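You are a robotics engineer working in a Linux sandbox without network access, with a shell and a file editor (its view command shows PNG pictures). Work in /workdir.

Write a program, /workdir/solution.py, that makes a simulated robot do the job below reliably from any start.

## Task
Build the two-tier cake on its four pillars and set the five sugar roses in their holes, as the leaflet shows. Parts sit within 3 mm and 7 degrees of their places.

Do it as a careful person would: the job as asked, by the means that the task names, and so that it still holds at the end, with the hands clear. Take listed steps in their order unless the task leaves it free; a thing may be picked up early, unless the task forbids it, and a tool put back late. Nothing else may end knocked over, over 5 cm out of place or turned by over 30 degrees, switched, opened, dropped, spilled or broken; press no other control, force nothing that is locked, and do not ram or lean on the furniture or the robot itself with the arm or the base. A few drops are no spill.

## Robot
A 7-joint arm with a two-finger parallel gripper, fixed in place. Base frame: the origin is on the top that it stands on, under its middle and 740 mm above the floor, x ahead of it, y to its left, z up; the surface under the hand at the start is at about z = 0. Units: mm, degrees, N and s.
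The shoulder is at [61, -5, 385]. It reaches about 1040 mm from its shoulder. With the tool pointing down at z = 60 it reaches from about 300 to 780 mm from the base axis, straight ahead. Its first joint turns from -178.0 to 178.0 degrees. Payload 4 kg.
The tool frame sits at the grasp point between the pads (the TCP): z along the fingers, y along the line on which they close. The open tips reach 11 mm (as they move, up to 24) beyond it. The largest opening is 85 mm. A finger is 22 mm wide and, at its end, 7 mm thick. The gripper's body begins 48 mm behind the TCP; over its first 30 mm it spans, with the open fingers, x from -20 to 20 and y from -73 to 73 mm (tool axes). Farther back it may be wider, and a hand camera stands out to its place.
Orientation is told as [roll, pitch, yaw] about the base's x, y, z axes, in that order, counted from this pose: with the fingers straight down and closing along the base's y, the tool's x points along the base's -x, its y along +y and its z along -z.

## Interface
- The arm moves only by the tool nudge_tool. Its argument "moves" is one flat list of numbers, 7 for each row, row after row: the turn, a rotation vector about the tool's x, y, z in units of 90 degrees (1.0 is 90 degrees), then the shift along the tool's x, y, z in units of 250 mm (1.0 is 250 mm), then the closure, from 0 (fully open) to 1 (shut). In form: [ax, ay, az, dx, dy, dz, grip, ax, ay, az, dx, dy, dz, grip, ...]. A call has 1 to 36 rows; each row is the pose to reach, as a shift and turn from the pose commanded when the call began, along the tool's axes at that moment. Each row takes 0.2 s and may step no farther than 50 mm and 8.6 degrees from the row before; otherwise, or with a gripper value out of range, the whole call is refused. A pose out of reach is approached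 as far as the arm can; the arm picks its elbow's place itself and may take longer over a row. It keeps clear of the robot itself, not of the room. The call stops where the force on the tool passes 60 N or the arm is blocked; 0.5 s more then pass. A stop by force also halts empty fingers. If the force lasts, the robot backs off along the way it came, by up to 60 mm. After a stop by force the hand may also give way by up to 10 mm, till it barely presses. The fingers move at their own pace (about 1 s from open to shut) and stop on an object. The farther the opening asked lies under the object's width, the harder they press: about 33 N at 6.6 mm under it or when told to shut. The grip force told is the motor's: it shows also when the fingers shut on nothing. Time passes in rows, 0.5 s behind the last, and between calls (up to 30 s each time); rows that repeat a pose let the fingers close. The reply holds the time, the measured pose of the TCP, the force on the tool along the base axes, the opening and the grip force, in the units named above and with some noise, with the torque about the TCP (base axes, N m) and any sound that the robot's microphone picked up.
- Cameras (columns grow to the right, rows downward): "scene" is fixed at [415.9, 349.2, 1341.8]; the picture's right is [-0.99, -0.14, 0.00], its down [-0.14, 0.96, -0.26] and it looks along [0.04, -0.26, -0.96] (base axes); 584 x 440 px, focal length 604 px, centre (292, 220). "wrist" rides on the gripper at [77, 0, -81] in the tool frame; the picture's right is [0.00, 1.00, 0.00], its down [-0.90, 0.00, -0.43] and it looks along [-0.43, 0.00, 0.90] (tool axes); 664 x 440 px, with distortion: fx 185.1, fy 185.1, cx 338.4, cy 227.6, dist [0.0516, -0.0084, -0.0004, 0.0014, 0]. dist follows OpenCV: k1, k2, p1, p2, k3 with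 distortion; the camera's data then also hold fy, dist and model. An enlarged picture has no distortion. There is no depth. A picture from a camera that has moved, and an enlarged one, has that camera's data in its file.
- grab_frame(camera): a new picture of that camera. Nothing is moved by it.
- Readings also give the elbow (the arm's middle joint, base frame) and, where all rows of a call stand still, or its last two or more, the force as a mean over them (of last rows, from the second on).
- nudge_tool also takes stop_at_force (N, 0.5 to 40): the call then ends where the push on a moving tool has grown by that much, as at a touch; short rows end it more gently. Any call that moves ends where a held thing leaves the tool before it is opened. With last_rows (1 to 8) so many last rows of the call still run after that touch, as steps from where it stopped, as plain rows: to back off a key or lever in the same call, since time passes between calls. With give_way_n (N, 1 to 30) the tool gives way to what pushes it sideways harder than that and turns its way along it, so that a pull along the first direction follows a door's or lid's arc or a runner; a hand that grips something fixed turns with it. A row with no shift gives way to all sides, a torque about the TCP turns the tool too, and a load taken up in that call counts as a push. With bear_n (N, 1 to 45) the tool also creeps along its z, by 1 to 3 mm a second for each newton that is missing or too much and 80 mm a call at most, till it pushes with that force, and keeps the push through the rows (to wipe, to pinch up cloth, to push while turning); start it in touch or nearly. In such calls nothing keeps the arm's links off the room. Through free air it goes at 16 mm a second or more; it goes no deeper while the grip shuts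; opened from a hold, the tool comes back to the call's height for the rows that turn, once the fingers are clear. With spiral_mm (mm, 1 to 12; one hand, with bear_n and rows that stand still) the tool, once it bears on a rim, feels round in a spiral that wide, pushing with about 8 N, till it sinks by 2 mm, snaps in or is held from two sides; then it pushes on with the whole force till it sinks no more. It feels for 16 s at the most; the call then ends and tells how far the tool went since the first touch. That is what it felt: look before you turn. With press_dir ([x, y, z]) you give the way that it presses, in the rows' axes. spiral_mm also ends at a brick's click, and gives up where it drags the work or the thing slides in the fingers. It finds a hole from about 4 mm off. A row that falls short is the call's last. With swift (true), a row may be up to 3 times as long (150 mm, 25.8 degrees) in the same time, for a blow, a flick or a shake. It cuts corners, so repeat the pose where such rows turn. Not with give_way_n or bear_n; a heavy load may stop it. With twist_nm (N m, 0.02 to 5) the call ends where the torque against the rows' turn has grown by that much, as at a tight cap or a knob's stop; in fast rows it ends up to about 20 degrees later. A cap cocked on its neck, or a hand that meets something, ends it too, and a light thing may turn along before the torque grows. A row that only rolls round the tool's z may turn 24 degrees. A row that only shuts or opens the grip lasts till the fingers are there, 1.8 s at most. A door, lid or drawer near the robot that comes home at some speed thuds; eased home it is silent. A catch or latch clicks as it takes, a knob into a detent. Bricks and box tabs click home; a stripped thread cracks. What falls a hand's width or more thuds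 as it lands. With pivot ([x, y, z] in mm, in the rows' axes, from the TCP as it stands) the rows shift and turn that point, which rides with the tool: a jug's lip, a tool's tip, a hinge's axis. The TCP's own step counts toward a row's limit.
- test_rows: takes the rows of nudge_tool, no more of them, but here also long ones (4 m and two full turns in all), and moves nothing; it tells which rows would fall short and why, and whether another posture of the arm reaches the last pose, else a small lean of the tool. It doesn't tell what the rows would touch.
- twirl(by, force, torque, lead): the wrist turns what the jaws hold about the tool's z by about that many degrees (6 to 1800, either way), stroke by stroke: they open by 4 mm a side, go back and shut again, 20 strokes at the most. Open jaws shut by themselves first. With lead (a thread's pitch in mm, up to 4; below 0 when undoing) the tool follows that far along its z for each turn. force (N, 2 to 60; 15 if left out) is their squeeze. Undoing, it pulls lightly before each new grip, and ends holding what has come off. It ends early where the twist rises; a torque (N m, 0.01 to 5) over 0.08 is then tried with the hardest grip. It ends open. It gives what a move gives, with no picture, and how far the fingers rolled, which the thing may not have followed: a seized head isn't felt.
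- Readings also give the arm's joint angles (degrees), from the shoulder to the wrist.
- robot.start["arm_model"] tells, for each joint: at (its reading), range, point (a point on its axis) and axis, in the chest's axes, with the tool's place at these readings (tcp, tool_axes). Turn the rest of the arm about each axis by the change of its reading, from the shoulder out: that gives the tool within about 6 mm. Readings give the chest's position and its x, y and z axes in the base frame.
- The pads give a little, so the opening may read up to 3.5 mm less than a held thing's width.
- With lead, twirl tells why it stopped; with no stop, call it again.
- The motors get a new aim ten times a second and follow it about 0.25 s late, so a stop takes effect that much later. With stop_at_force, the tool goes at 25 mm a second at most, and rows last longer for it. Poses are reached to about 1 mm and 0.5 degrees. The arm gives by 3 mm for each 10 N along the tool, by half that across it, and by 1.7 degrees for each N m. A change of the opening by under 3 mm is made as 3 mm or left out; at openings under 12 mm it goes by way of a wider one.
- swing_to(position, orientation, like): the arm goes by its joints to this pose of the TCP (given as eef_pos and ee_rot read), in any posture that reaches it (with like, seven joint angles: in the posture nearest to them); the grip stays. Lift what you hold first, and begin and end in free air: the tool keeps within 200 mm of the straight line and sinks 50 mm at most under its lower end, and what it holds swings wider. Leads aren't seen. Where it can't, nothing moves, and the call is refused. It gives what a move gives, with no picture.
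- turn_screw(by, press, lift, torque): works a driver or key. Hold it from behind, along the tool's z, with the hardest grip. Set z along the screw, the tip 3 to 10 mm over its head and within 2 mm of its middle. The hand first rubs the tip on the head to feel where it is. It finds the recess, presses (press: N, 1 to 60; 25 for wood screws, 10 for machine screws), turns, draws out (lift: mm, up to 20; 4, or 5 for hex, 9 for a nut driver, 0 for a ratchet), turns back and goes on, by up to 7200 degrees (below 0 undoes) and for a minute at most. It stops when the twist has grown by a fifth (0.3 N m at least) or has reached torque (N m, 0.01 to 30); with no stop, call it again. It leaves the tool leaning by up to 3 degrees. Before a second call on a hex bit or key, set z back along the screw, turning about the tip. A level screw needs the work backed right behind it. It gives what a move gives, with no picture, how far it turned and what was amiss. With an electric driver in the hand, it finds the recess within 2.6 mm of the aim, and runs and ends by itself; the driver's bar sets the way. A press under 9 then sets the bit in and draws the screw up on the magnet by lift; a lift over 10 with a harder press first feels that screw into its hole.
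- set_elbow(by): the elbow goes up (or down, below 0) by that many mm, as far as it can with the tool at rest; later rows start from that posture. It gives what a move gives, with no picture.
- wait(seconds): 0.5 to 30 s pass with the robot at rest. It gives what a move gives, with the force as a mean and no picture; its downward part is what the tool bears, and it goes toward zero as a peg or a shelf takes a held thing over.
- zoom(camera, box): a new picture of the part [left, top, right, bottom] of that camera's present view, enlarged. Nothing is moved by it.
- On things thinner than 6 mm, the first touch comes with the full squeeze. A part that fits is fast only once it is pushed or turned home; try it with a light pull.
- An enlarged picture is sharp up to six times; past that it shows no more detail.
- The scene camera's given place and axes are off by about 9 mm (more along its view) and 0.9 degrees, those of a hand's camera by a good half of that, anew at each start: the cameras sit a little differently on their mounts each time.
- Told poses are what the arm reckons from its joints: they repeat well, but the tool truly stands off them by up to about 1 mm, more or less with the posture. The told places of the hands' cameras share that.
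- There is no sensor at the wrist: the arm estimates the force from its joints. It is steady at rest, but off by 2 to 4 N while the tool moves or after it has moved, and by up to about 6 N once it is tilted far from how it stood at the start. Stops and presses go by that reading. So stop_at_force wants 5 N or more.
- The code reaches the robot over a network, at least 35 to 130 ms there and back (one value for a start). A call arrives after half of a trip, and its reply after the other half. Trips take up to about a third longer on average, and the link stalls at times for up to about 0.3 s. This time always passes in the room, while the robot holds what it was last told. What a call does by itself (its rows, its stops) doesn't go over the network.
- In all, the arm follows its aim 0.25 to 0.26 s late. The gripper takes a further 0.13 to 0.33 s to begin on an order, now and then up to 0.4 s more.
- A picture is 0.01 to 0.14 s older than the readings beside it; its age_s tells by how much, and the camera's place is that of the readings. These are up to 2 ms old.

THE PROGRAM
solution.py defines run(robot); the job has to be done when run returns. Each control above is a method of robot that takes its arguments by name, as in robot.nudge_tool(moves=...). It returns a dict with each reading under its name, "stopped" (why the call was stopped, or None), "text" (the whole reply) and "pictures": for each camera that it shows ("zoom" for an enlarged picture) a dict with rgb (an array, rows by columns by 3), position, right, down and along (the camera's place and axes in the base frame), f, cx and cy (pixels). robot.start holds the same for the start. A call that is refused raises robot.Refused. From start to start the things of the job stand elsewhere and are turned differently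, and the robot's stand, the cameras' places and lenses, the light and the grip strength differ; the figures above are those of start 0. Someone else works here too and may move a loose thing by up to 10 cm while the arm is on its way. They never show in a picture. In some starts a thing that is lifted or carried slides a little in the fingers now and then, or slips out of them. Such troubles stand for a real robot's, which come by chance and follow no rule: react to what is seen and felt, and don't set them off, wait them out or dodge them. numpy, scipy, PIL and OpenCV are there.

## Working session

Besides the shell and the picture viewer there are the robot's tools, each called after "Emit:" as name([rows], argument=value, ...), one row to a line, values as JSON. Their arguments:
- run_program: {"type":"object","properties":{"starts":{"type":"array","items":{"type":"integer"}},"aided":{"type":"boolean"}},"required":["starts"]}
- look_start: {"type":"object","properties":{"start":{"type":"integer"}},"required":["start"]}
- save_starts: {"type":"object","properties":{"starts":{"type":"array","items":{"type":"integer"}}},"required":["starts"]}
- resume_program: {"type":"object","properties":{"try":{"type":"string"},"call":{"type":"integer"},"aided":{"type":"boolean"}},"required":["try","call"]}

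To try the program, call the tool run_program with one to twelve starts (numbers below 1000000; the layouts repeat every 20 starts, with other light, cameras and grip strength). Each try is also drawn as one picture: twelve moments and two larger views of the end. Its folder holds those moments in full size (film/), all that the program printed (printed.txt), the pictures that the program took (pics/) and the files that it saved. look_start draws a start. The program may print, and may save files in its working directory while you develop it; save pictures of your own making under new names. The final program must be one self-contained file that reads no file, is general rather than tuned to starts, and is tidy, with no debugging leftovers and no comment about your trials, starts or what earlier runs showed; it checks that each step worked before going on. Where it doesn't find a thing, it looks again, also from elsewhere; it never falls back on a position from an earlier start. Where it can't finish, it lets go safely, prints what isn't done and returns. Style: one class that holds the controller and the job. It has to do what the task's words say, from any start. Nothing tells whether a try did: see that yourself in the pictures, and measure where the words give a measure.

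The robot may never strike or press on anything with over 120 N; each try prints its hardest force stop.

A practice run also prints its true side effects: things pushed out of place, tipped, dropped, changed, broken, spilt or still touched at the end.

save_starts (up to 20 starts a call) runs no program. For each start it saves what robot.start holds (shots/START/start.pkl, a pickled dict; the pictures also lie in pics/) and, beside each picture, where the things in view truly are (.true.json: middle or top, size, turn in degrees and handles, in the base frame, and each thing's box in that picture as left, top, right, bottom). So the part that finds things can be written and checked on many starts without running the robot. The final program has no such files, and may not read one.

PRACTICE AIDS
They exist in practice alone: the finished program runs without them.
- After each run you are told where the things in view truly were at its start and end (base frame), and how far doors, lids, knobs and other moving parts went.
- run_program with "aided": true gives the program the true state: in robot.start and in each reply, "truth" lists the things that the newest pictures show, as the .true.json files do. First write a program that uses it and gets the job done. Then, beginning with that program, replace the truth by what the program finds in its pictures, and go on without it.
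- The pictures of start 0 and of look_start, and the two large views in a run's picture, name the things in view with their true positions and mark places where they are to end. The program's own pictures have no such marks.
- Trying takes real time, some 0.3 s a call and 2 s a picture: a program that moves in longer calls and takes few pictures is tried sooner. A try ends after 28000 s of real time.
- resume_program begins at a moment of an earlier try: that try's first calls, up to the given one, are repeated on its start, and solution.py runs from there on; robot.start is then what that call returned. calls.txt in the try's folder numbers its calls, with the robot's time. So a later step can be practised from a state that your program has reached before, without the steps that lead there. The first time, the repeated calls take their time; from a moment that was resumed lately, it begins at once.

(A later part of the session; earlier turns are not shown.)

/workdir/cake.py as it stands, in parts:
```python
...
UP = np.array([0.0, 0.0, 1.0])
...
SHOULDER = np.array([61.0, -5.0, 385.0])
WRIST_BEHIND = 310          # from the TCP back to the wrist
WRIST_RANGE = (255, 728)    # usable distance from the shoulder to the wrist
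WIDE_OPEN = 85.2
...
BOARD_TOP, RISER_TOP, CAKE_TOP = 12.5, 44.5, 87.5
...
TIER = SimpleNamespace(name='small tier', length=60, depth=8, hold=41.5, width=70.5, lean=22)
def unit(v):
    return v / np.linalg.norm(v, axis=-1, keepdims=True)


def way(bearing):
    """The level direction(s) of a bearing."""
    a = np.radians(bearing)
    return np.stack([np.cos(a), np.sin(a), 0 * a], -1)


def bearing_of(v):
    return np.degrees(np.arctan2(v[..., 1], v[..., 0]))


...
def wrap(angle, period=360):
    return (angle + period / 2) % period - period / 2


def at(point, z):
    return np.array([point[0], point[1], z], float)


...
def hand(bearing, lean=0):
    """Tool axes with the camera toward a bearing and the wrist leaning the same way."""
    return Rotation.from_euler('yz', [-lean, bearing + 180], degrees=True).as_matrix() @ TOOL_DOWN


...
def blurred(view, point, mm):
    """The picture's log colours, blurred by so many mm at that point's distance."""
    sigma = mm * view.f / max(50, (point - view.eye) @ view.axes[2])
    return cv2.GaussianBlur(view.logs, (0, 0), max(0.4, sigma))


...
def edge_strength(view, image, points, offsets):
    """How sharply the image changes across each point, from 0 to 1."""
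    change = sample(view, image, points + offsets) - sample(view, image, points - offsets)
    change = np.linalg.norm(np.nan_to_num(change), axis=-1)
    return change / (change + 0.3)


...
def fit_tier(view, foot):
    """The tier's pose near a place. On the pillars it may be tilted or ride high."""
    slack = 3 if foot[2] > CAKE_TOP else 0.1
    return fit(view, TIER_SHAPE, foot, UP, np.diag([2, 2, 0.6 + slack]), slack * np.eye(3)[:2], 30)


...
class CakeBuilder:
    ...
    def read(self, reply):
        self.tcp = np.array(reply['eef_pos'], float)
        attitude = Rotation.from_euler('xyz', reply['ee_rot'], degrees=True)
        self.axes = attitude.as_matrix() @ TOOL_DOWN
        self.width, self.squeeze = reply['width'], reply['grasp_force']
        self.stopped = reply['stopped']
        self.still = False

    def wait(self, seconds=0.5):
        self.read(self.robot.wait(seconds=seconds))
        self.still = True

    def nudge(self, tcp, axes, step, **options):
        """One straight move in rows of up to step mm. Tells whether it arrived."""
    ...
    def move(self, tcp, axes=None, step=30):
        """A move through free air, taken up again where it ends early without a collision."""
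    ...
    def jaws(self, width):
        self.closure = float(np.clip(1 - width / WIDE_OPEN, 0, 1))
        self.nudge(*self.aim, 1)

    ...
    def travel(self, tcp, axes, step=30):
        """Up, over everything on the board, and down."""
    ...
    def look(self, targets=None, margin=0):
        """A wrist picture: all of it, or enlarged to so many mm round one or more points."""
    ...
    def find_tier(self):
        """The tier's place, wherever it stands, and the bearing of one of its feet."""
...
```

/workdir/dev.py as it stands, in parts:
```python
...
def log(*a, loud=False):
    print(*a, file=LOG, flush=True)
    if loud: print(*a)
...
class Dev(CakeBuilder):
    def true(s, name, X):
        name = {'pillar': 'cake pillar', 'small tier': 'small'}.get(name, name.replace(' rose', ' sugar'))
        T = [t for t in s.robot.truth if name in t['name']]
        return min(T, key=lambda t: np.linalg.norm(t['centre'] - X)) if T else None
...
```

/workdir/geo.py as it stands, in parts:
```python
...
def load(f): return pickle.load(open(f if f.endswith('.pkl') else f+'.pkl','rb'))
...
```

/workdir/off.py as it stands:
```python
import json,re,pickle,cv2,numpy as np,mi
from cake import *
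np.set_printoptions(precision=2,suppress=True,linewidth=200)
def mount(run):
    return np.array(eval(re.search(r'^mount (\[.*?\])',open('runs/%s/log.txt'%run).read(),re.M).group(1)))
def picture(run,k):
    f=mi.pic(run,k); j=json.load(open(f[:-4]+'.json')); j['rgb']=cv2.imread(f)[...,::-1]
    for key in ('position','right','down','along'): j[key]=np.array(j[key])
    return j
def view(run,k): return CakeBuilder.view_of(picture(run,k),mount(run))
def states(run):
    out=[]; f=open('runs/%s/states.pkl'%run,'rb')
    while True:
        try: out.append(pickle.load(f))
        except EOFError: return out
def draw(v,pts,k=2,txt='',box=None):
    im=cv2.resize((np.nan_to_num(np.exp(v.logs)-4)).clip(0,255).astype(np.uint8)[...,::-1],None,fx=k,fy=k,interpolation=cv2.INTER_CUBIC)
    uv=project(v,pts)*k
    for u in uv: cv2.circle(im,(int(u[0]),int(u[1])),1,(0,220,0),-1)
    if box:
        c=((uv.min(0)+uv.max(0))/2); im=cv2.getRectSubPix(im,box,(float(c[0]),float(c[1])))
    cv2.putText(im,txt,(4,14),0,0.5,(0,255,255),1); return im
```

```bash
cd /workdir; ls runs/057_start125/state_* runs/057_start127/state_* | tr '\n' ' '; awk '/^tier 2[34]/{f=1} f' runs/057_start127/log.txt | grep -v "85.[0-9] 0.[01]" | sed -n 1,60p | cut -c1-130; sed -n 249,258p runs/057_start125/calls.txt | cut -c1-200
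```

```text
runs/057_start125/state_101.pkl runs/057_start125/state_127.pkl runs/057_start125/state_154.pkl runs/057_start125/state_180.pkl runs/057_start125/state_206.pkl runs/057_start125/state_23.pkl runs/057_start125/state_232.pkl runs/057_start125/state_53.pkl runs/057_start125/state_78.pkl runs/057_start127/state_100.pkl runs/057_start127/state_124.pkl runs/057_start127/state_151.pkl runs/057_start127/state_177.pkl runs/057_start127/state_203.pkl runs/057_start127/state_229.pkl runs/057_start127/state_23.pkl runs/057_start127/state_376.pkl runs/057_start127/state_53.pkl runs/057_start127/state_77.pkl tier 239 [284.  -44.4  45.3] [2.  2.6 1.3] 0
spot_tier 244 pic 56 [281.9 -46.6  44.2] 0.1 0.59 (array([-0. ,  0.4,  0.2]), 0, -178.0)
lower 246 left 0.6 [282.2 -46.7  86.3]
    247 nudge_tool 315.3 [282.4, -47.4, 87.5] 73.3 7.1 [0.7, -2.2, 4.6] 
    252 nudge_tool 323.8 [282.2, -46.9, 99.0] 72.7 7.7 [0.0, -2.2, -2.9] 
held 254 pic 57 small tier d 0.4 [19.7  0.2 51.2] [ 0.4 -0.1] err [-0.2  0.4  0.3] 0 71.3
SLID 254 small tier [ 5.2  0.5 11.7] tilt 0 est err [-0.2  0.4  0.3]
    255 nudge_tool 326.0 [281.8, -46.9, 100.6] 71.3 2.6 [-0.1, -2.0, -6.3] 
lower 255 left 0.8 [281.8 -46.9 100.6]
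    256 nudge_tool 326.9 [281.9, -46.9, 101.4] 77.6 1.0 [-0.6, -1.4, -2.9] 
    261 nudge_tool 337.6 [546.1, -40.3, 324.8] 85.1 0.2 [-0.9, 1.1, -0.9] 
spot_tier 264 pic 59 [282.6 -44.1  44. ] 0.1 0.51 (array([ 0.6,  2.9, -0. ]), 0, -176.0)
    265 nudge_tool 343.7 [305.9, 89.1, 198.5] 0.0 20.9 [0.2, -1.2, 1.6] 
    266 nudge_tool 345.3 [305.9, 89.1, 103.5] 0.0 20.8 [-1.0, -0.1, 1.6] 
    269 nudge_tool 347.9 [306.2, 89.0, 199.0] 0.0 20.9 [-0.7, 0.9, 0.1] 
feet 269 pic 60 err -0.2
tier 269 [282.6 -44.1  44. ] [ 0.6  2.9 -0. ] 0
    272 nudge_tool 354.2 [282.1, -43.5, 135.6] 85.1 0.2 [0.9, -0.9, -0.2] 
spot_tier 274 pic 61 [280.7 -45.3  43. ] 0.1 0.54 (array([-1.2,  1.7, -1. ]), 0, -176.0)
    275 nudge_tool 356.5 [280.6, -45.4, 123.5] 85.1 0.2 [1.5, 0.4, 0.1] 
lower 276 left 0.3 [280.8 -45.3  85.2]
    277 nudge_tool 360.4 [281.3, -45.6, 86.9] 72.7 7.0 [1.0, -1.2, 2.4] 
    282 nudge_tool 368.3 [280.8, -45.7, 97.3] 71.3 2.0 [1.2, -0.5, -6.5] 
held 284 pic 62 small tier d 2.6 [17.5 -0.5 38.9] [-0.2  0.5] err [ 0.2 -0.1  0.6] 0 71.3
grip_tier 284 True 71.3 2.0
    285 nudge_tool 372.2 [280.4, -45.3, 208.3] 71.3 2.4 [2.1, -0.7, -6.5] 
    286 nudge_tool 376.4 [488.5, -68.8, 207.9] 71.3 2.6 [-0.3, -3.1, -3.7] 
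held 288 pic 63 small tier d 0.8 [16.9 -0.5 39.4] [ 0.1 -0.5] err [0.3 0.9 0.2] 1 71.3
under 289 pic 64 True [-1.2  0.5] -0.3
    290 nudge_tool 379.1 [485.5, -69.1, 198.7] 71.3 2.4 [-0.6, -0.2, -4.3] 
    291 nudge_tool 380.6 [486.5, -69.0, 185.8] 72.4 4.3 [-0.2, -0.2, 2.1] 
    292 nudge_tool 383.2 [485.8, -69.6, 186.4] 77.2 2.1 [-1.1, -1.8, 0.4] 
spot_tier 296 pic 65 [487.3 -67.5 138.2] 1.0 0.48 (array([-0.6,  1. , -0.8]), 0, -178.0)
under 297 pic 66 True [-1.4  0.8] -0.3
    298 nudge_tool 390.5 [486.4, -68.3, 250.9] 4.0 0.8 [-0.9, -1.8, -1.5] 
    299 nudge_tool 392.5 [480.0, -0.4, 271.1] 0.0 21.2 [1.3, -0.2, -0.8] 
    300 nudge_tool 396.0 [473.2, 67.1, 292.4] 0.0 20.6 [-0.8, 0.5, 0.8] 
    301 nudge_tool 397.5 [473.8, 67.0, 197.3] 0.0 21.1 [0.1, 2.2, 3.4] 
    304 nudge_tool 400.2 [472.8, 67.0, 293.2] 0.0 20.8 [-2.3, 0.7, -1.0] 
feet 304 pic 67 err -31.0
tier_seated 304 False [  0.  -1. 119.] 0 0.0
    305 nudge_tool 402.0 [546.7, -40.5, 325.1] 0.0 21.1 [-0.6, 1.0, -1.6] 
spot_tier 308 pic 69 [488.  -68.9 137.4] 0.2 0.50 (array([-0.1,  0.1, -1.6]), 0, -178.0)
    309 nudge_tool 407.1 [473.7, 65.5, 291.9] 0.0 21.2 [-0.3, -0.5, 0.3] 
    310 nudge_tool 408.7 [473.7, 65.4, 197.5] 0.0 20.8 [-1.6, 1.9, 2.9] 
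    313 nudge_tool 411.3 [473.7, 65.7, 292.3] 0.0 21.6 [-0.7, 1.5, -0.6] 
feet 313 pic 70 err 2.3
tier 313 [488.  -68.9 137.4] [-0.   0.1 -1.6] 0
spot_tier 318 pic 71 [486.7 -66.9 137.6] 1.2 0.48 (array([-0.9,  1.6, -1.4]), 0, -178.0)
lower 320 left 0.1 [487.3 -67.6 179. ]
    321 nudge_tool 424.8 [487.9, -67.5, 180.9] 72.7 8.2 [-0.4, -0.8, 4.5] 
    325 nudge_tool 432.1 [487.6, -67.5, 190.3] 70.7 3.6 [-0.5, -1.1, -3.4] 
held 327 pic 72 small tier d 1.8 [16.8 -1.  42.3] [-2.1  2.7] err [0.  1.4 4. ] 3 79.6
SLID 327 small tier [ 2.4 -0.7  6.4] tilt 3 est err [0.  1.4 4. ]
    328 nudge_tool 434.7 [487.1, -67.8, 190.8] 77.2 0.5 [-0.3, -1.1, -1.5] 
spot_tier 336 pic 74 [486.5 -69.4 136.9] 0.5 0.50 (array([-0.7, -0.2, -2.2]), 0, -178.0)
    337 nudge_tool 450.3 [473.0, 64.6, 292.3] 0.0 20.2 [-1.3, -1.1, 1.6] 
    338 nudge_tool 451.8 [472.6, 65.3, 197.5] 0.0 20.6 [-0.4, 1.9, 3.4] 
    341 nudge_tool 454.4 [472.9, 64.9, 292.2] 0.0 20.6 [-0.6, 1.0, -1.0] 
feet 341 pic 75 err -1.0
249 320.2 s nudge_tool
250 321.8 s wait
251 323.3 s wait
252 324.9 s wait
253 326.4 s wait
254 328.7 s nudge_tool
255 330.0 s wait
256 330.0 s zoom
257 330.9 s nudge_tool
258 332.2 s nudge_tool
```

```bash
cd /workdir; cat > exp_grip.py <<'EOF'
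def cycles(d, plans):
    foot, feet = d.find_tier()
    outward = bearing_of(foot - SHOULDER); bearing = outward + wrap(feet - outward, 90)
    for lean in range(22, 36, 3):
        axes = hand(bearing, lean)
        if np.linalg.norm(foot + TIER.hold * UP - WRIST_BEHIND * axes[:, 2] - SHOULDER) > WRIST_RANGE[0]: break
    d.closure = 0.0; d.travel(foot + 92 * UP, axes)
    def trace(n, dt=0.5):
        o = []
        for _ in range(n): d.wait(dt); o.append('%.1f/%.0f' % (d.width, d.squeeze))
        return ' '.join(o)
    for W, hold, step in plans:
        d.look(foot + 35 * UP, 75); t = d.true('small tier', foot); foot = at(t['centre'], RISER_TOP)
        grip = foot + hold * UP
        d.move(grip + 38 * UP, axes, 10); d.move(grip, axes, 6)
        for w in W: d.jaws(w)
        a = '%.1f/%.0f ' % (d.width, d.squeeze) + trace(4)
        d.nudge(grip + 12 * UP, axes, step); b = '%.1f/%.0f ' % (d.width, d.squeeze) + ('STOP ' if d.stopped else '') + trace(4)
        d.move(grip + 30 * UP, axes, 6); c = trace(2)
        d.look(foot + 65 * UP, 75); t = d.true('small tier', foot); up = t['centre'][2] - 74
        print(W, hold, step, '|', a, '|', b, '|', c, '| up', up, t['tilt'])
        d.move(grip + (31 - max(up, 15)) * UP, axes, 4); d.jaws(77); d.jaws(WIDE_OPEN); d.move(foot + 92 * UP, axes, 8)
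EOF
cat > mk.sh <<'EOF'
#!/bin/bash
# mk.sh run call 'code' [extra file]
(cat cake.py dev.py $4; [ -n "$1" ] && python3 -c "import sys; print('RESUME = (%r, %s, %r)' % tuple(sys.argv[1:4]))" "$@") > solution.py; true
EOF
./mk.sh 057_start125 232 'cycles(d, [((70.5,),41.5,2)]*8)' exp_grip.py; sed -i 's/loud=.asked. not in x\[.stopped.\])/loud=LOUD)/' solution.py
```

```text
(no output)
```

Emit:
resume_program(try="057_start125", call=232, aided=true)

```text
start 125: the program ran to its end; ended at 524 s after 194 calls; force stops 0; side effects: none; picture: runs/058_start125/film.png
truly, at the start (base frame, mm): large iced cake middle [444.0, -46.0, 50.0], turned -178.0 degrees; cake pillar middle [601.0, 35.0, 73.0], turned -178.0 degrees; cake pillar middle [604.0, -14.0, 73.0], turned -178.0 degrees; cake pillar middle [606.0, -66.0, 73.0], turned -178.0 degrees; cake pillar middle [607.0, -115.0, 73.0], turned -178.0 degrees; pink sugar rose middle [689.0, 103.0, 39.0], turned -178.0 degrees; pink sugar rose middle [695.0, -62.0, 39.0], turned -178.0 degrees; yellow sugar rose middle [691.0, 48.0, 39.0], turned -178.0 degrees; yellow sugar rose middle [697.0, -117.0, 39.0], turned -178.0 degrees; small iced cake middle [238.0, -23.0, 74.0], turned -178.0 degrees; red sugar rose middle [693.0, -7.0, 42.0], turned -178.0 degrees; pillar holder middle [604.0, -40.0, 29.0], turned -178.0 degrees; wooden pastry board middle [443.0, -16.0, 6.0], turned -178.0 degrees; rose holder middle [693.0, -7.0, 25.0], turned -178.0 degrees
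truly, at the end (base frame, mm): large iced cake middle [444.0, -46.0, 50.0], turned -178.0 degrees; cake pillar middle [418.0, -20.0, 92.0], turned 47.0 degrees; cake pillar middle [419.0, -72.0, 92.0], turned 139.0 degrees; cake pillar middle [469.0, -19.0, 92.0], turned 136.0 degrees; cake pillar middle [470.0, -70.0, 92.0], turned 47.0 degrees; pink sugar rose middle [382.0, -48.0, 88.0], turned 92.0 degrees; pink sugar rose middle [506.0, -43.0, 88.0], turned 92.0 degrees; yellow sugar rose middle [442.0, 17.0, 88.0], turned -177.0 degrees; small iced cake middle [236.0, -18.0, 74.0], turned 176.0 degrees; red sugar rose middle [693.0, -7.0, 42.0], turned -178.0 degrees; beech riser middle [238.0, -22.0, 28.0], turned -178.0 degrees; wooden pastry board middle [443.0, -16.0, 6.0], turned -178.0 degrees; tiered cake leaflet middle [341.0, -330.0, 133.0], turned -177.0 degrees; pillar holder middle [605.0, -41.0, 29.0], turned -178.0 degrees
(70.5,) 41.5 2 | 73.8/7 71.8/4 72.1/5 72.1/5 72.1/5 | 66.8/0 71.0/7 78.8/6 71.0/3 74.5/1 | 70.7/5 74.9/1 | up 0.0 0
(70.5,) 41.5 2 | 71.0/4 71.8/3 71.8/3 71.0/3 71.8/2 | 71.0/2 STOP 71.0/2 71.0/2 71.0/2 71.0/2 | 71.0/2 71.0/2 | up 19.0 1
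(70.5,) 41.5 2 | 71.0/2 71.0/2 71.0/2 71.0/2 71.0/2 | 71.8/2 71.0/2 71.0/2 71.8/2 71.0/2 | 71.0/2 71.0/2 | up 15.0 1
(70.5,) 41.5 2 | 70.7/3 80.5/0 70.7/1 73.5/6 70.7/11 | 74.5/6 STOP 75.9/0 71.8/10 70.3/2 70.3/3 | 70.3/2 70.3/2 | up 24.0 0
(70.5,) 41.5 2 | 73.1/6 71.0/8 80.5/0 71.8/7 71.8/2 | 71.0/2 71.0/2 71.0/2 71.0/2 71.0/2 | 71.0/2 71.0/3 | up 21.0 0
(70.5,) 41.5 2 | 70.7/3 72.1/1 70.3/3 74.9/10 70.7/3 | 80.1/1 STOP 71.8/7 80.5/0 74.5/13 66.1/10 | 68.9/3 68.2/3 | up 10.0 0
(70.5,) 41.5 2 | 73.8/0 70.3/4 74.5/12 68.2/0 73.5/7 | 77.7/9 STOP 70.0/5 73.8/9 69.3/14 66.8/12 | 73.8/0 70.7/3 | up 0.0 0
(70.5,) 41.5 2 | 71.0/2 71.0/3 71.0/2 71.0/2 71.0/2 | 71.0/1 STOP 71.0/2 71.0/2 71.0/2 71.0/2 | 71.0/2 71.0/2 | up 14.0 1
t 524.1 calls 426 pics 19
```

```bash
cd /workdir; ./mk.sh 057_start125 232 'cycles(d, [((67,),41.5,2)]*8)' exp_grip.py; sed -i 's/loud=.asked. not in x\[.stopped.\])/loud=LOUD)/' solution.py
```

```text
(no output)
```

Emit:
resume_program(try="057_start125", call=232, aided=true)

```text
start 125: the program ran to its end; ended at 518 s after 188 calls; force stops 0; side effects: none; picture: runs/059_start125/film.png
truly, at the start (base frame, mm): large iced cake middle [444.0, -46.0, 50.0], turned -178.0 degrees; cake pillar middle [601.0, 35.0, 73.0], turned -178.0 degrees; cake pillar middle [604.0, -14.0, 73.0], turned -178.0 degrees; cake pillar middle [606.0, -66.0, 73.0], turned -178.0 degrees; cake pillar middle [607.0, -115.0, 73.0], turned -178.0 degrees; pink sugar rose middle [689.0, 103.0, 39.0], turned -178.0 degrees; pink sugar rose middle [695.0, -62.0, 39.0], turned -178.0 degrees; yellow sugar rose middle [691.0, 48.0, 39.0], turned -178.0 degrees; yellow sugar rose middle [697.0, -117.0, 39.0], turned -178.0 degrees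; small iced cake middle [238.0, -23.0, 74.0], turned -178.0 degrees; red sugar rose middle [693.0, -7.0, 42.0], turned -178.0 degrees; pillar holder middle [604.0, -40.0, 29.0], turned -178.0 degrees; wooden pastry board middle [443.0, -16.0, 6.0], turned -178.0 degrees; rose holder middle [693.0, -7.0, 25.0], turned -178.0 degrees
truly, at the end (base frame, mm): large iced cake middle [444.0, -46.0, 50.0], turned -178.0 degrees; cake pillar middle [418.0, -20.0, 92.0], turned 47.0 degrees; cake pillar middle [419.0, -72.0, 92.0], turned 139.0 degrees; cake pillar middle [469.0, -19.0, 92.0], turned 136.0 degrees; cake pillar middle [470.0, -70.0, 92.0], turned 47.0 degrees; pink sugar rose middle [382.0, -48.0, 88.0], turned 92.0 degrees; pink sugar rose middle [506.0, -43.0, 88.0], turned 92.0 degrees; yellow sugar rose middle [442.0, 17.0, 88.0], turned -177.0 degrees; small iced cake middle [236.0, -21.0, 74.0], turned 178.0 degrees; red sugar rose middle [694.0, -7.0, 42.0], turned -178.0 degrees; beech riser middle [238.0, -22.0, 28.0], turned -178.0 degrees; wooden pastry board middle [443.0, -16.0, 6.0], turned -178.0 degrees; tiered cake leaflet middle [341.0, -330.0, 133.0], turned -177.0 degrees; pillar holder middle [605.0, -41.0, 29.0], turned -178.0 degrees
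(67,) 41.5 2 | 74.5/14 68.9/8 69.3/6 69.3/6 69.3/6 | 68.2/5 68.2/5 68.2/5 68.2/5 68.2/5 | 68.2/5 68.2/5 | up 29.0 0
(67,) 41.5 2 | 72.4/11 68.9/5 68.9/6 68.9/6 68.9/6 | 68.2/5 68.2/5 68.2/5 68.2/5 68.2/5 | 68.2/5 68.2/5 | up 29.0 0
(67,) 41.5 2 | 72.8/12 68.2/5 68.9/6 68.9/6 68.9/7 | 68.2/5 68.2/6 68.2/5 68.2/5 68.2/6 | 68.2/5 68.2/5 | up 29.0 0
(67,) 41.5 2 | 73.1/12 68.9/5 69.3/6 69.3/6 69.3/6 | 68.2/5 68.2/5 68.2/5 68.2/5 68.2/5 | 68.2/5 68.2/5 | up 29.0 0
(67,) 41.5 2 | 72.8/11 68.2/6 68.9/6 68.9/6 68.9/7 | 67.9/6 67.9/5 67.9/5 67.9/6 67.9/5 | 67.9/5 67.9/5 | up 29.0 1
(67,) 41.5 2 | 72.4/11 68.9/6 68.9/6 68.9/6 68.9/6 | 68.2/6 68.2/5 68.2/5 68.2/4 68.2/5 | 68.2/5 68.2/5 | up 29.0 0
(67,) 41.5 2 | 72.1/10 68.9/5 68.9/7 68.2/4 68.9/5 | 68.2/5 68.2/4 68.2/5 68.2/4 68.2/5 | 68.2/5 68.2/5 | up 29.0 0
(67,) 41.5 2 | 72.8/12 68.2/7 69.3/6 68.9/6 68.9/6 | 68.2/4 68.2/5 68.2/5 68.2/5 68.2/5 | 68.2/5 68.2/5 | up 29.0 0
t 518.2 calls 420 pics 19
```

```bash
cd /workdir; ls runs/057_start123/state_2* runs/055_start115/state_2* runs/055_start104/state_2*| tr '\n' ' '; ./mk.sh 057_start123 231 'cycles(d, [((67,),41.5,2)]*8)' exp_grip.py; sed -i 's/loud=.asked. not in x\[.stopped.\])/loud=LOUD)/' solution.py; grep -l -i "broken" runs/*/printed.txt runs/*/*.txt 2>/dev/null | head
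```

```text
runs/055_start104/state_206.pkl runs/055_start104/state_23.pkl runs/055_start104/state_232.pkl runs/055_start104/state_275.pkl runs/055_start115/state_206.pkl runs/055_start115/state_23.pkl runs/055_start115/state_232.pkl runs/055_start115/state_276.pkl runs/057_start123/state_206.pkl runs/057_start123/state_23.pkl runs/057_start123/state_232.pkl runs/057_start123/state_275.pkl 
```

```bash
cd /workdir; ./mk.sh 057_start123 232 'cycles(d, [((67,),41.5,2)]*8)' exp_grip.py; sed -i 's/loud=.asked. not in x\[.stopped.\])/loud=LOUD)/' solution.py
```

```text
(no output)
```

Emit:
resume_program(try="057_start123", call=232, aided=true)

```text
start 123: the program ran to its end; ended at 527 s after 188 calls; force stops 0; side effects: none; picture: runs/060_start123/film.png
truly, at the start (base frame, mm): large iced cake middle [447.0, 97.0, 50.0], turned -11.0 degrees; cake pillar middle [615.0, 118.0, 73.0], turned 178.0 degrees; cake pillar middle [614.0, 69.0, 73.0], turned 178.0 degrees; cake pillar middle [612.0, 17.0, 73.0], turned 178.0 degrees; cake pillar middle [610.0, -32.0, 73.0], turned 178.0 degrees; pink sugar rose middle [707.0, 180.0, 39.0], turned 178.0 degrees; pink sugar rose middle [701.0, 15.0, 39.0], turned 178.0 degrees; yellow sugar rose middle [705.0, 125.0, 39.0], turned 178.0 degrees; yellow sugar rose middle [700.0, -40.0, 39.0], turned 178.0 degrees; small iced cake middle [248.0, 85.0, 74.0], turned 178.0 degrees; red sugar rose middle [703.0, 70.0, 42.0], turned 178.0 degrees; tiered cake leaflet middle [461.0, -260.0, 133.0], turned -179.0 degrees; pillar holder middle [612.0, 43.0, 29.0], turned 178.0 degrees; wooden pastry board middle [453.0, 78.0, 6.0], turned 178.0 degrees
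truly, at the end (base frame, mm): large iced cake middle [447.0, 97.0, 50.0], turned -11.0 degrees; cake pillar middle [427.0, 127.0, 92.0], turned 34.0 degrees; cake pillar middle [477.0, 116.0, 92.0], turned 123.0 degrees; yellow sugar rose middle [459.0, 157.0, 88.0], turned 146.0 degrees; small iced cake middle [244.0, 79.0, 74.0], turned -177.0 degrees; red sugar rose middle [703.0, 70.0, 42.0], turned 178.0 degrees; beech riser middle [248.0, 84.0, 28.0], turned 178.0 degrees; wooden pastry board middle [453.0, 78.0, 6.0], turned 178.0 degrees; pillar holder middle [612.0, 43.0, 29.0], turned 178.0 degrees; tiered cake leaflet middle [461.0, -260.0, 133.0], turned -179.0 degrees
(67,) 41.5 2 | 69.8/10 68.5/8 68.5/8 68.5/8 68.5/8 | 67.9/6 67.9/6 67.9/6 67.9/6 67.9/6 | 67.9/6 67.9/6 | up 28.0 0
(67,) 41.5 2 | 69.8/8 67.9/9 68.5/9 68.5/9 68.5/9 | 67.9/6 67.9/7 67.9/6 67.9/6 67.9/7 | 67.9/6 67.9/7 | up 27.0 0
(67,) 41.5 2 | 68.8/9 68.8/8 68.8/8 68.8/8 68.8/9 | 68.5/6 68.5/6 68.5/6 68.5/6 68.5/5 | 68.5/7 68.5/6 | up 27.0 0
(67,) 41.5 2 | 69.8/9 68.8/7 68.8/8 68.8/8 68.8/7 | 68.5/5 68.5/6 68.5/6 68.5/6 68.5/6 | 68.5/6 68.5/7 | up 28.0 0
(67,) 41.5 2 | 70.1/10 68.5/8 68.5/8 68.5/8 68.5/8 | 67.9/6 67.9/6 67.9/6 67.9/6 67.9/6 | 67.9/7 67.9/7 | up 29.0 0
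(67,) 41.5 2 | 68.5/9 68.5/8 68.5/9 68.5/9 68.5/9 | 67.9/5 STOP 67.9/5 67.9/5 67.9/5 67.9/5 | 67.9/5 67.9/5 | up 25.0 1
(67,) 41.5 2 | 68.5/7 67.9/7 67.9/7 67.9/7 67.9/6 | 67.6/5 67.6/5 67.6/5 67.6/4 67.6/5 | 67.6/5 67.6/5 | up 29.0 0
(67,) 41.5 2 | 69.1/8 67.9/7 67.9/7 67.9/7 67.9/7 | 67.6/5 67.6/5 67.6/5 67.6/5 67.6/5 | 67.6/5 67.6/5 | up 28.0 0
t 527.3 calls 420 pics 19
```

```bash
cd /workdir; ./mk.sh 057_start123 232 'cycles(d, [((64,),41.5,2)]*3)' exp_grip.py; sed -i 's/loud=.asked. not in x\[.stopped.\])/loud=LOUD)/' solution.py
```

```text
(no output)
```

Emit:
resume_program(try="057_start123", call=232, aided=true)

```text
start 123: the program ran to its end; ended at 396 s after 78 calls; force stops 0; side effects: none; picture: runs/061_start123/film.png
truly, at the start (base frame, mm): large iced cake middle [447.0, 97.0, 50.0], turned -11.0 degrees; cake pillar middle [615.0, 118.0, 73.0], turned 178.0 degrees; cake pillar middle [614.0, 69.0, 73.0], turned 178.0 degrees; cake pillar middle [612.0, 17.0, 73.0], turned 178.0 degrees; cake pillar middle [610.0, -32.0, 73.0], turned 178.0 degrees; pink sugar rose middle [707.0, 180.0, 39.0], turned 178.0 degrees; pink sugar rose middle [701.0, 15.0, 39.0], turned 178.0 degrees; yellow sugar rose middle [705.0, 125.0, 39.0], turned 178.0 degrees; yellow sugar rose middle [700.0, -40.0, 39.0], turned 178.0 degrees; small iced cake middle [248.0, 85.0, 74.0], turned 178.0 degrees; red sugar rose middle [703.0, 70.0, 42.0], turned 178.0 degrees; tiered cake leaflet middle [461.0, -260.0, 133.0], turned -179.0 degrees; pillar holder middle [612.0, 43.0, 29.0], turned 178.0 degrees; wooden pastry board middle [453.0, 78.0, 6.0], turned 178.0 degrees
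truly, at the end (base frame, mm): large iced cake middle [447.0, 97.0, 50.0], turned -11.0 degrees; cake pillar middle [427.0, 127.0, 92.0], turned 34.0 degrees; cake pillar middle [477.0, 116.0, 92.0], turned 123.0 degrees; pink sugar rose middle [386.0, 110.0, 88.0], turned 78.0 degrees; yellow sugar rose middle [459.0, 157.0, 88.0], turned 146.0 degrees; small iced cake middle [246.0, 83.0, 74.0], turned -179.0 degrees; red sugar rose middle [703.0, 70.0, 42.0], turned 178.0 degrees; beech riser middle [248.0, 84.0, 28.0], turned 178.0 degrees; wooden pastry board middle [453.0, 78.0, 6.0], turned 178.0 degrees; pillar holder middle [612.0, 43.0, 29.0], turned 178.0 degrees; tiered cake leaflet middle [461.0, -260.0, 133.0], turned -179.0 degrees
(64,) 41.5 2 | 67.3/12 66.0/11 66.0/11 66.0/11 66.0/10 | 65.1/8 65.1/8 65.1/7 65.1/8 65.1/8 | 65.1/8 65.1/8 | up 27.0 0
(64,) 41.5 2 | 67.3/10 66.0/10 66.0/10 66.0/10 66.0/10 | 65.1/8 65.1/8 65.1/7 65.1/8 65.1/7 | 65.1/7 65.1/8 | up 28.0 0
(64,) 41.5 2 | 66.7/10 65.7/10 65.7/10 65.7/10 65.7/11 | 65.1/8 65.1/8 65.1/8 65.1/8 65.1/8 | 65.7/7 65.7/7 | up 21.0 0
t 396.5 calls 310 pics 9
```

```bash
cd /workdir; ./mk.sh 057_start125 232 'cycles(d, [((68.3,),41.5,2)]*10)' exp_grip.py; sed -i 's/loud=.asked. not in x\[.stopped.\])/loud=LOUD)/' solution.py
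```

```text
(no output)
```

Emit:
resume_program(try="057_start125", call=232, aided=true)

```text
start 125: the program ran to its end; ended at 570 s after 233 calls; force stops 0; side effects: none; picture: runs/062_start125/film.png
truly, at the start (base frame, mm): large iced cake middle [444.0, -46.0, 50.0], turned -178.0 degrees; cake pillar middle [601.0, 35.0, 73.0], turned -178.0 degrees; cake pillar middle [604.0, -14.0, 73.0], turned -178.0 degrees; cake pillar middle [606.0, -66.0, 73.0], turned -178.0 degrees; cake pillar middle [607.0, -115.0, 73.0], turned -178.0 degrees; pink sugar rose middle [689.0, 103.0, 39.0], turned -178.0 degrees; pink sugar rose middle [695.0, -62.0, 39.0], turned -178.0 degrees; yellow sugar rose middle [691.0, 48.0, 39.0], turned -178.0 degrees; yellow sugar rose middle [697.0, -117.0, 39.0], turned -178.0 degrees; small iced cake middle [238.0, -23.0, 74.0], turned -178.0 degrees; red sugar rose middle [693.0, -7.0, 42.0], turned -178.0 degrees; pillar holder middle [604.0, -40.0, 29.0], turned -178.0 degrees; wooden pastry board middle [443.0, -16.0, 6.0], turned -178.0 degrees; rose holder middle [693.0, -7.0, 25.0], turned -178.0 degrees
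truly, at the end (base frame, mm): large iced cake middle [444.0, -46.0, 50.0], turned -178.0 degrees; cake pillar middle [418.0, -20.0, 92.0], turned 47.0 degrees; cake pillar middle [419.0, -72.0, 92.0], turned 139.0 degrees; cake pillar middle [469.0, -19.0, 92.0], turned 136.0 degrees; cake pillar middle [470.0, -70.0, 92.0], turned 47.0 degrees; pink sugar rose middle [382.0, -48.0, 88.0], turned 92.0 degrees; pink sugar rose middle [506.0, -43.0, 88.0], turned 92.0 degrees; yellow sugar rose middle [442.0, 17.0, 88.0], turned -177.0 degrees; small iced cake middle [235.0, -22.0, 74.0], turned 175.0 degrees; red sugar rose middle [693.0, -7.0, 42.0], turned -178.0 degrees; beech riser middle [238.0, -22.0, 28.0], turned -178.0 degrees; wooden pastry board middle [443.0, -16.0, 6.0], turned -178.0 degrees; tiered cake leaflet middle [341.0, -330.0, 133.0], turned -177.0 degrees; pillar holder middle [605.0, -41.0, 29.0], turned -178.0 degrees
(68.3,) 41.5 2 | 72.8/9 70.0/5 70.0/6 70.0/6 70.0/6 | 69.6/5 69.6/5 69.6/4 69.6/5 69.6/4 | 69.6/4 69.6/5 | up 29.0 0
(68.3,) 41.5 2 | 73.5/10 70.0/6 70.0/6 70.0/6 70.0/6 | 69.6/5 69.6/5 69.6/5 69.6/4 69.6/4 | 69.6/4 69.6/5 | up 29.0 0
(68.3,) 41.5 2 | 73.1/9 70.0/5 70.3/5 70.0/5 70.0/5 | 70.0/4 70.0/4 70.0/4 70.0/4 70.0/4 | 70.0/4 70.0/4 | up 30.0 0
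(68.3,) 41.5 2 | 73.5/10 69.6/5 70.0/6 70.0/6 70.0/6 | 69.6/4 69.6/5 69.6/4 69.6/4 69.6/4 | 69.6/4 69.6/4 | up 29.0 0
(68.3,) 41.5 2 | 73.5/10 70.0/6 70.0/6 70.0/6 70.0/6 | 69.6/5 69.6/5 69.6/4 69.6/4 69.6/4 | 69.6/5 69.6/4 | up 29.0 0
(68.3,) 41.5 2 | 74.5/12 69.6/4 70.3/6 70.0/5 70.0/6 | 69.6/4 69.6/4 69.6/4 69.6/4 69.6/4 | 69.6/4 69.6/3 | up 22.0 0
(68.3,) 41.5 2 | 72.1/8 70.0/5 70.3/5 70.3/5 70.3/5 | 69.6/4 69.6/4 69.6/4 69.6/4 69.6/3 | 69.6/4 69.6/4 | up 29.0 0
(68.3,) 41.5 2 | 72.4/8 69.6/5 70.0/5 70.0/6 70.0/5 | 69.3/4 69.3/4 69.3/3 69.3/4 69.3/4 | 69.3/4 69.3/4 | up 29.0 0
(68.3,) 41.5 2 | 73.1/10 69.6/6 69.6/5 69.6/6 69.6/6 | 69.3/4 69.3/4 69.3/4 69.3/4 69.3/4 | 69.3/4 69.3/4 | up 29.0 0
(68.3,) 41.5 2 | 72.8/8 70.0/5 70.0/4 70.0/4 70.0/5 | 69.6/4 69.6/4 69.6/4 69.6/4 69.6/4 | 69.6/4 69.6/4 | up 30.0 0
t 570.0 calls 465 pics 23
```

```bash
cd /workdir; cat > e7.py <<'EOF'
from off import *
import glob
from multiprocessing import Pool
def arr(t): return np.array([float(x) for x in t.split()])
def job(run):
    out=[]
    try: L=open('runs/%s/log.txt'%run).read().split('\n'); mount(run)
    except Exception: return out
    for i,l in enumerate(L):
        if m:=re.match(r'spot_tier \d+ pic \d+ \[(.*?)\] .*\), (\d+), (\S+)\)',l): tip,yaw=arr(m.group(1)),float(m.group(3))
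        if m:=re.match(r'feet \d+ pic (\d+) err (\S+)',l):
            k=int(m.group(1)); v=view(run,k); t=fit_tier(v,tip)
            out.append(dict(run=run,pic=k,tier=t,true=yaw+45,err=m.group(2)))
    return out
if __name__=='__main__':
    runs=[r[5:] for r in sorted(glob.glob('runs/049_*')+glob.glob('runs/05[0-357]_*'))]
    R=sum(Pool(2).map(job,runs),[]); pickle.dump(R,open('tmp/e7.pkl','wb')); print(len(R), sum(r['tier'].tip[2]>100 for r in R))
EOF
python3 e7.py
cat > e8.py <<'EOF'
from off import *
R=pickle.load(open('tmp/e7.pkl','rb'))
def curves(v,tier):
    bearings = bearing_of(v.eye - tier.tip) + np.arange(0, 90, 0.5)
    spokes = 36 * way(bearings[:, None] + [-90, 0])
    feet = tier.tip + spokes - (spokes @ tier.axis)[..., None] * UP
    across = unit(np.cross(UP, feet - v.eye))
    image = blurred(v, tier.tip, 0.4)
    def edges(sides): return np.array([[edge_strength(v, image, feet + s * across + h * UP, 0.6 * across) for h in (1,2,3,4,5)] for s in sides])
    e=edges((-9,9)); i=edges(np.arange(-7,7.5,1))
    return bearings,dict(old=e.mean((0,1,3)),minus=e.mean((0,1,3))-i.mean((0,1,3)),minus2=e.mean((0,1,3))-2*i.mean((0,1,3)),mx=e.mean((0,1,3))-i.mean(1).max(0).mean(1),med=np.sort(e,1)[:,1].mean((0,2))-i.mean((0,1,3)))
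res={}
for r in R:
    b,C=curves(view(r['run'],r['pic']),r['tier']); e=wrap(b-r['true'],90)
    for k,c in C.items(): res.setdefault(k,[]).append((e[c.argmax()],c[abs(e)<4].max(),c[abs(e)>8].max(),r['tier'].tip[2],r['tier'].score))
for k,A in res.items():
    A=np.array(A)
    for name,m in (('riser',A[:,3]<100),('pillars',A[:,3]>100)):
        B=A[m]; print(k,name,len(B),'bad',(abs(B[:,0])>4).sum(),'err',np.percentile(abs(B[:,0]),[50,90]),'true',np.percentile(B[:,1],[0,10,50]),'false',np.percentile(B[:,2],[50,90,100]),'margin',np.sort(B[:,1]-B[:,2])[:3])
A=np.array(res['minus'])
for r,a in zip(R,A):
    if a[1]-a[2]<0.08: print(r['run'],r['pic'],r['err'],a,r['tier'].tip)
EOF
python3 e8.py
```

```text
63 34
old riser 29 bad 4 err [0.67 6.49] true [0.28 0.29 0.66] false [0.36 0.39 0.42] margin [-0.11 -0.1  -0.1 ]
old pillars 34 bad 4 err [ 1.24 11.76] true [0.29 0.4  0.52] false [0.42 0.55 0.6 ] margin [-0.13 -0.1  -0.09]
minus riser 29 bad 4 err [0.64 6.98] true [-0.07 -0.04  0.35] false [0.12 0.16 0.25] margin [-0.15 -0.13 -0.13]
minus pillars 34 bad 7 err [ 1.36 15.35] true [0.12 0.14 0.31] false [0.19 0.34 0.37] margin [-0.1  -0.07 -0.07]
minus2 riser 29 bad 5 err [0.67 6.99] true [-0.39 -0.37  0.03] false [-0.08 -0.02  0.07] margin [-0.17 -0.17 -0.17]
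minus2 pillars 34 bad 8 err [ 1.2  32.04] true [-0.12 -0.07  0.08] false [0.02 0.19 0.27] margin [-0.21 -0.18 -0.15]
mx riser 29 bad 5 err [0.82 6.49] true [-0.34 -0.31  0.06] false [-0.11 -0.01  0.03] margin [-0.15 -0.15 -0.15]
mx pillars 34 bad 3 err [1.01 2.82] true [-0.24 -0.19  0.08] false [-0.09  0.03  0.14] margin [-0.35 -0.01  0.  ]
med riser 29 bad 4 err [0.57 7.48] true [-0.1  -0.09  0.32] false [0.05 0.11 0.21] margin [-0.15 -0.15 -0.15]
med pillars 34 bad 6 err [ 1.44 15.55] true [0.08 0.12 0.27] false [0.14 0.28 0.35] margin [-0.11 -0.1  -0.06]
049_start69 70 0.6 [ 42.62   0.3    0.37 139.35   0.57] [488.97  43.04 139.35]
050_start61 3 -1.4 [-6.98 -0.07  0.08 46.1   0.52] [291.28  96.13  46.1 ]
051_start61 3 -2.0 [-6.99 -0.05  0.09 46.02  0.52] [291.4   96.56  46.02]
052_start61 3 -1.4 [-6.99 -0.04  0.09 46.14  0.52] [291.5   96.58  46.14]
052_start61 11 -0.3 [ 12.49   0.14   0.16 148.21   0.47] [497.14  58.78 148.21]
053_start61 3 -1.6 [-6.99 -0.04  0.09 46.14  0.52] [291.5   96.58  46.14]
053_start61 13 -0.2 [-15.44   0.12   0.22 140.11   0.49] [491.86  52.96 140.11]
055_start106 62 -0.6 [ -0.61   0.31   0.26 140.28   0.61] [425.69 -27.83 140.28]
057_start125 78 41.5 [-13.99   0.28   0.3  140.04   0.54] [444.98 -48.46 140.04]
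057_start125 81 -45.0 [  1.03   0.28   0.25 139.95   0.56] [445.03 -49.59 139.95]
057_start125 99 -15.1 [-15.14   0.26   0.28 139.85   0.53] [445.05 -50.26 139.85]
057_start127 67 -31.0 [-31.01   0.29   0.37 139.8    0.54] [488.4  -72.22 139.8 ]
057_start127 70 2.3 [  2.27   0.3    0.26 139.77   0.54] [488.79 -72.76 139.77]
057_start127 75 -1.0 [ -0.45   0.38   0.35 139.47   0.56] [487.27 -72.84 139.47]
057_start127 82 0.5 [-32.49   0.34   0.35 139.84   0.55] [487.71 -71.88 139.84]
```

```bash
cd /workdir; cat > e9.py <<'EOF'
from off import *
R=pickle.load(open('tmp/e7.pkl','rb'))
sel=[('050_start61',3),('052_start61',11),('053_start61',13),('057_start125',78),('057_start127',67),('049_start69',70),('057_start125',61),('055_start106',62)]
ims=[]
for r in R:
    if (r['run'],r['pic']) in sel:
        v=view(r['run'],r['pic']); t=r['tier']
        spokes=36*way(r['true']+np.arange(4)*90); feet=t.tip+spokes-(spokes@t.axis)[:,None]*UP
        feet=feet[np.argsort(np.linalg.norm(feet-v.eye,axis=1))[:2]]
        ac=unit(np.cross(UP,feet-v.eye))
        P=np.concatenate([feet+s*ac+h*UP for s in (-9,9) for h in (1,3,5)])
        ims.append(draw(v,P,1.5,'%s %d'%(r['run'],r['pic']),(760,220)))
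cv2.imwrite('tmp/a.png',np.vstack([np.hstack(ims[i:i+2]) for i in range(0,8,2)]))
EOF
python3 e9.py
```

```text
(no output)
```

View /workdir/tmp/a.png

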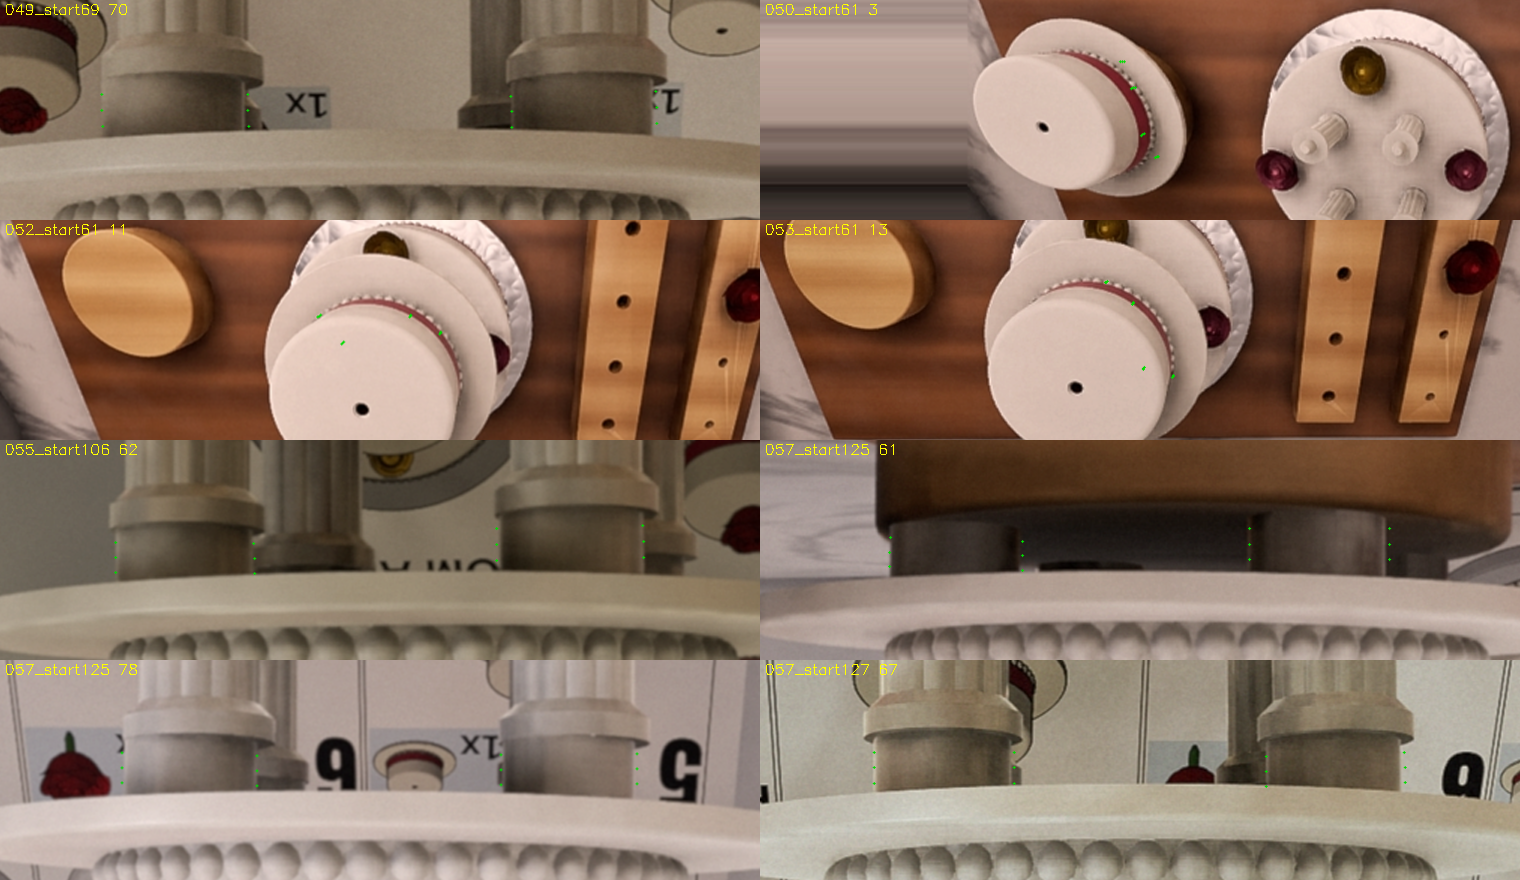

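```bash
cd /workdir; ls runs/050_start61/pics | head -8 | tr '\n' ' '; sed -i "s/k=int(m.group(1)); v=view/k=int(m.group(1))+(run[:3] in ('050','051','052','053')); v=view/" e7.py; python3 e7.py
cat > e8.py <<'EOF'
from off import *
R=pickle.load(open('tmp/e7.pkl','rb'))
def curves(v,tier):
    bearings = bearing_of(v.eye - tier.tip) + np.arange(0, 90, 0.5)
    spokes = 36 * way(bearings[:, None] + [-90, 0])
    feet = tier.tip + spokes - (spokes @ tier.axis)[..., None] * UP
    across = unit(np.cross(UP, feet - v.eye))
    image = blurred(v, tier.tip, 0.4)
    H=(1,2,3,4,5)
    def edges(sides,w=0.6): return np.array([[edge_strength(v, image, feet + s * across + h * UP, w * across) for h in H] for s in sides])
    def vert(sides): return np.array([[edge_strength(v, image, feet + s * across + h * UP, 0.6*UP) for h in (2,3,4)] for s in sides])
    out={}
    i=edges(np.arange(-7,7.5,1)); imx=i.mean(1).max(0).mean(1); vv=vert(np.arange(-8,8.5,1)).mean((0,1,3))
    for r in (9,8.7,8.4):
        e=edges((-r,r)); m=e.mean((0,1,3))
        out['old%s'%r]=m; out['mx%s'%r]=m-imx; out['mx.5 %s'%r]=m-.5*imx; out['v%s'%r]=m-vv; out['mxv%s'%r]=m-vv-.5*imx
    return bearings,out
res={}
for r in R:
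    b,C=curves(view(r['run'],r['pic']),r['tier']); e=wrap(b-r['true'],90)
    for k,c in C.items(): res.setdefault(k,[]).append((e[c.argmax()],c[abs(e)<4].max(),c[abs(e)>8].max(),r['tier'].tip[2],r['tier'].score))
for k,A in res.items():
    A=np.array(A); o=[]
    for name,m in (('riser',A[:,3]<100),('pillars',A[:,3]>100)):
        B=A[m]; o+=[name,'bad',(abs(B[:,0])>4).sum(),'true',np.percentile(B[:,1],[0,50]),'false',np.percentile(B[:,2],[50,100]),'margin',np.sort(B[:,1]-B[:,2])[:2]]
    print(k,*o)
A=np.array(res['old9']); print(np.sort(A[A[:,3]>100,3]),np.sort(A[:,4])[:4])
EOF
python3 e8.py
```

```text
269_zoom.json 269_zoom.png 273_zoom.json 273_zoom.png 274_zoom.json 274_zoom.png 279_zoom.json 279_zoom.png 63 34
old9 riser bad 0 true [0.61 0.67] false [0.35 0.42] margin [0.22 0.26] pillars bad 4 true [0.44 0.56] false [0.47 0.6 ] margin [-0.13 -0.1 ]
mx9 riser bad 1 true [-0.04  0.07] false [-0.11  0.03] margin [-0.01  0.07] pillars bad 1 true [0.01 0.15] false [-0.09  0.14] margin [-0.01  0.  ]
mx.5 9 riser bad 0 true [0.3  0.37] false [0.09 0.17] margin [0.17 0.21] pillars bad 0 true [0.25 0.36] false [0.16 0.31] margin [0.01 0.04]
v9 riser bad 0 true [0.31 0.48] false [0.1  0.24] margin [0.22 0.24] pillars bad 5 true [0.16 0.33] false [0.2  0.39] margin [-0.17 -0.1 ]
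mxv9 riser bad 0 true [0.05 0.19] false [-0.25 -0.11] margin [0.22 0.24] pillars bad 1 true [-0.06  0.13] false [-0.09  0.04] margin [-0.    0.01]
old8.7 riser bad 0 true [0.59 0.69] false [0.35 0.41] margin [0.24 0.24] pillars bad 4 true [0.42 0.57] false [0.46 0.59] margin [-0.1  -0.05]
mx8.7 riser bad 1 true [-0.02  0.1 ] false [-0.11  0.05] margin [-0.03  0.03] pillars bad 3 true [-0.04  0.15] false [-0.07  0.17] margin [-0.07 -0.04]
mx.5 8.7 riser bad 0 true [0.3 0.4] false [0.09 0.17] margin [0.16 0.18] pillars bad 2 true [0.21 0.35] false [0.15 0.33] margin [-0.02  0.04]
v8.7 riser bad 0 true [0.26 0.5 ] false [0.08 0.22] margin [0.22 0.24] pillars bad 6 true [0.14 0.36] false [0.19 0.38] margin [-0.13 -0.08]
mxv8.7 riser bad 0 true [0.   0.22] false [-0.25 -0.14] margin [0.19 0.28] pillars bad 2 true [-0.06  0.15] false [-0.1   0.06] margin [-0.04  0.03]
old8.4 riser bad 0 true [0.52 0.68] false [0.35 0.46] margin [0.19 0.22] pillars bad 6 true [0.41 0.56] false [0.47 0.61] margin [-0.12 -0.08]
mx8.4 riser bad 1 true [-0.02  0.07] false [-0.1   0.06] margin [-0.08  0.01] pillars bad 3 true [-0.05  0.13] false [-0.08  0.16] margin [-0.05 -0.05]
mx.5 8.4 riser bad 0 true [0.26 0.37] false [0.1  0.17] margin [0.11 0.13] pillars bad 2 true [0.21 0.35] false [0.16 0.31] margin [-0.    0.02]
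v8.4 riser bad 0 true [0.19 0.48] false [0.08 0.21] margin [0.18 0.27] pillars bad 6 true [0.07 0.34] false [0.18 0.36] margin [-0.13 -0.1 ]
mxv8.4 riser bad 0 true [-0.06  0.15] false [-0.25 -0.16] margin [0.13 0.27] pillars bad 4 true [-0.12  0.12] false [-0.11  0.05] margin [-0.07 -0.02]
[138.17 138.22 139.35 139.47 139.61 139.77 139.77 139.8  139.84 139.85 139.95 140.02 140.04 140.09 140.11 140.12 140.15 140.19 140.21 140.24 140.25 140.27 140.28 140.33 140.39 140.51 140.51 140.54
 140.58 140.58 140.59 140.64 140.8  148.25] [0.44 0.46 0.47 0.48]
```

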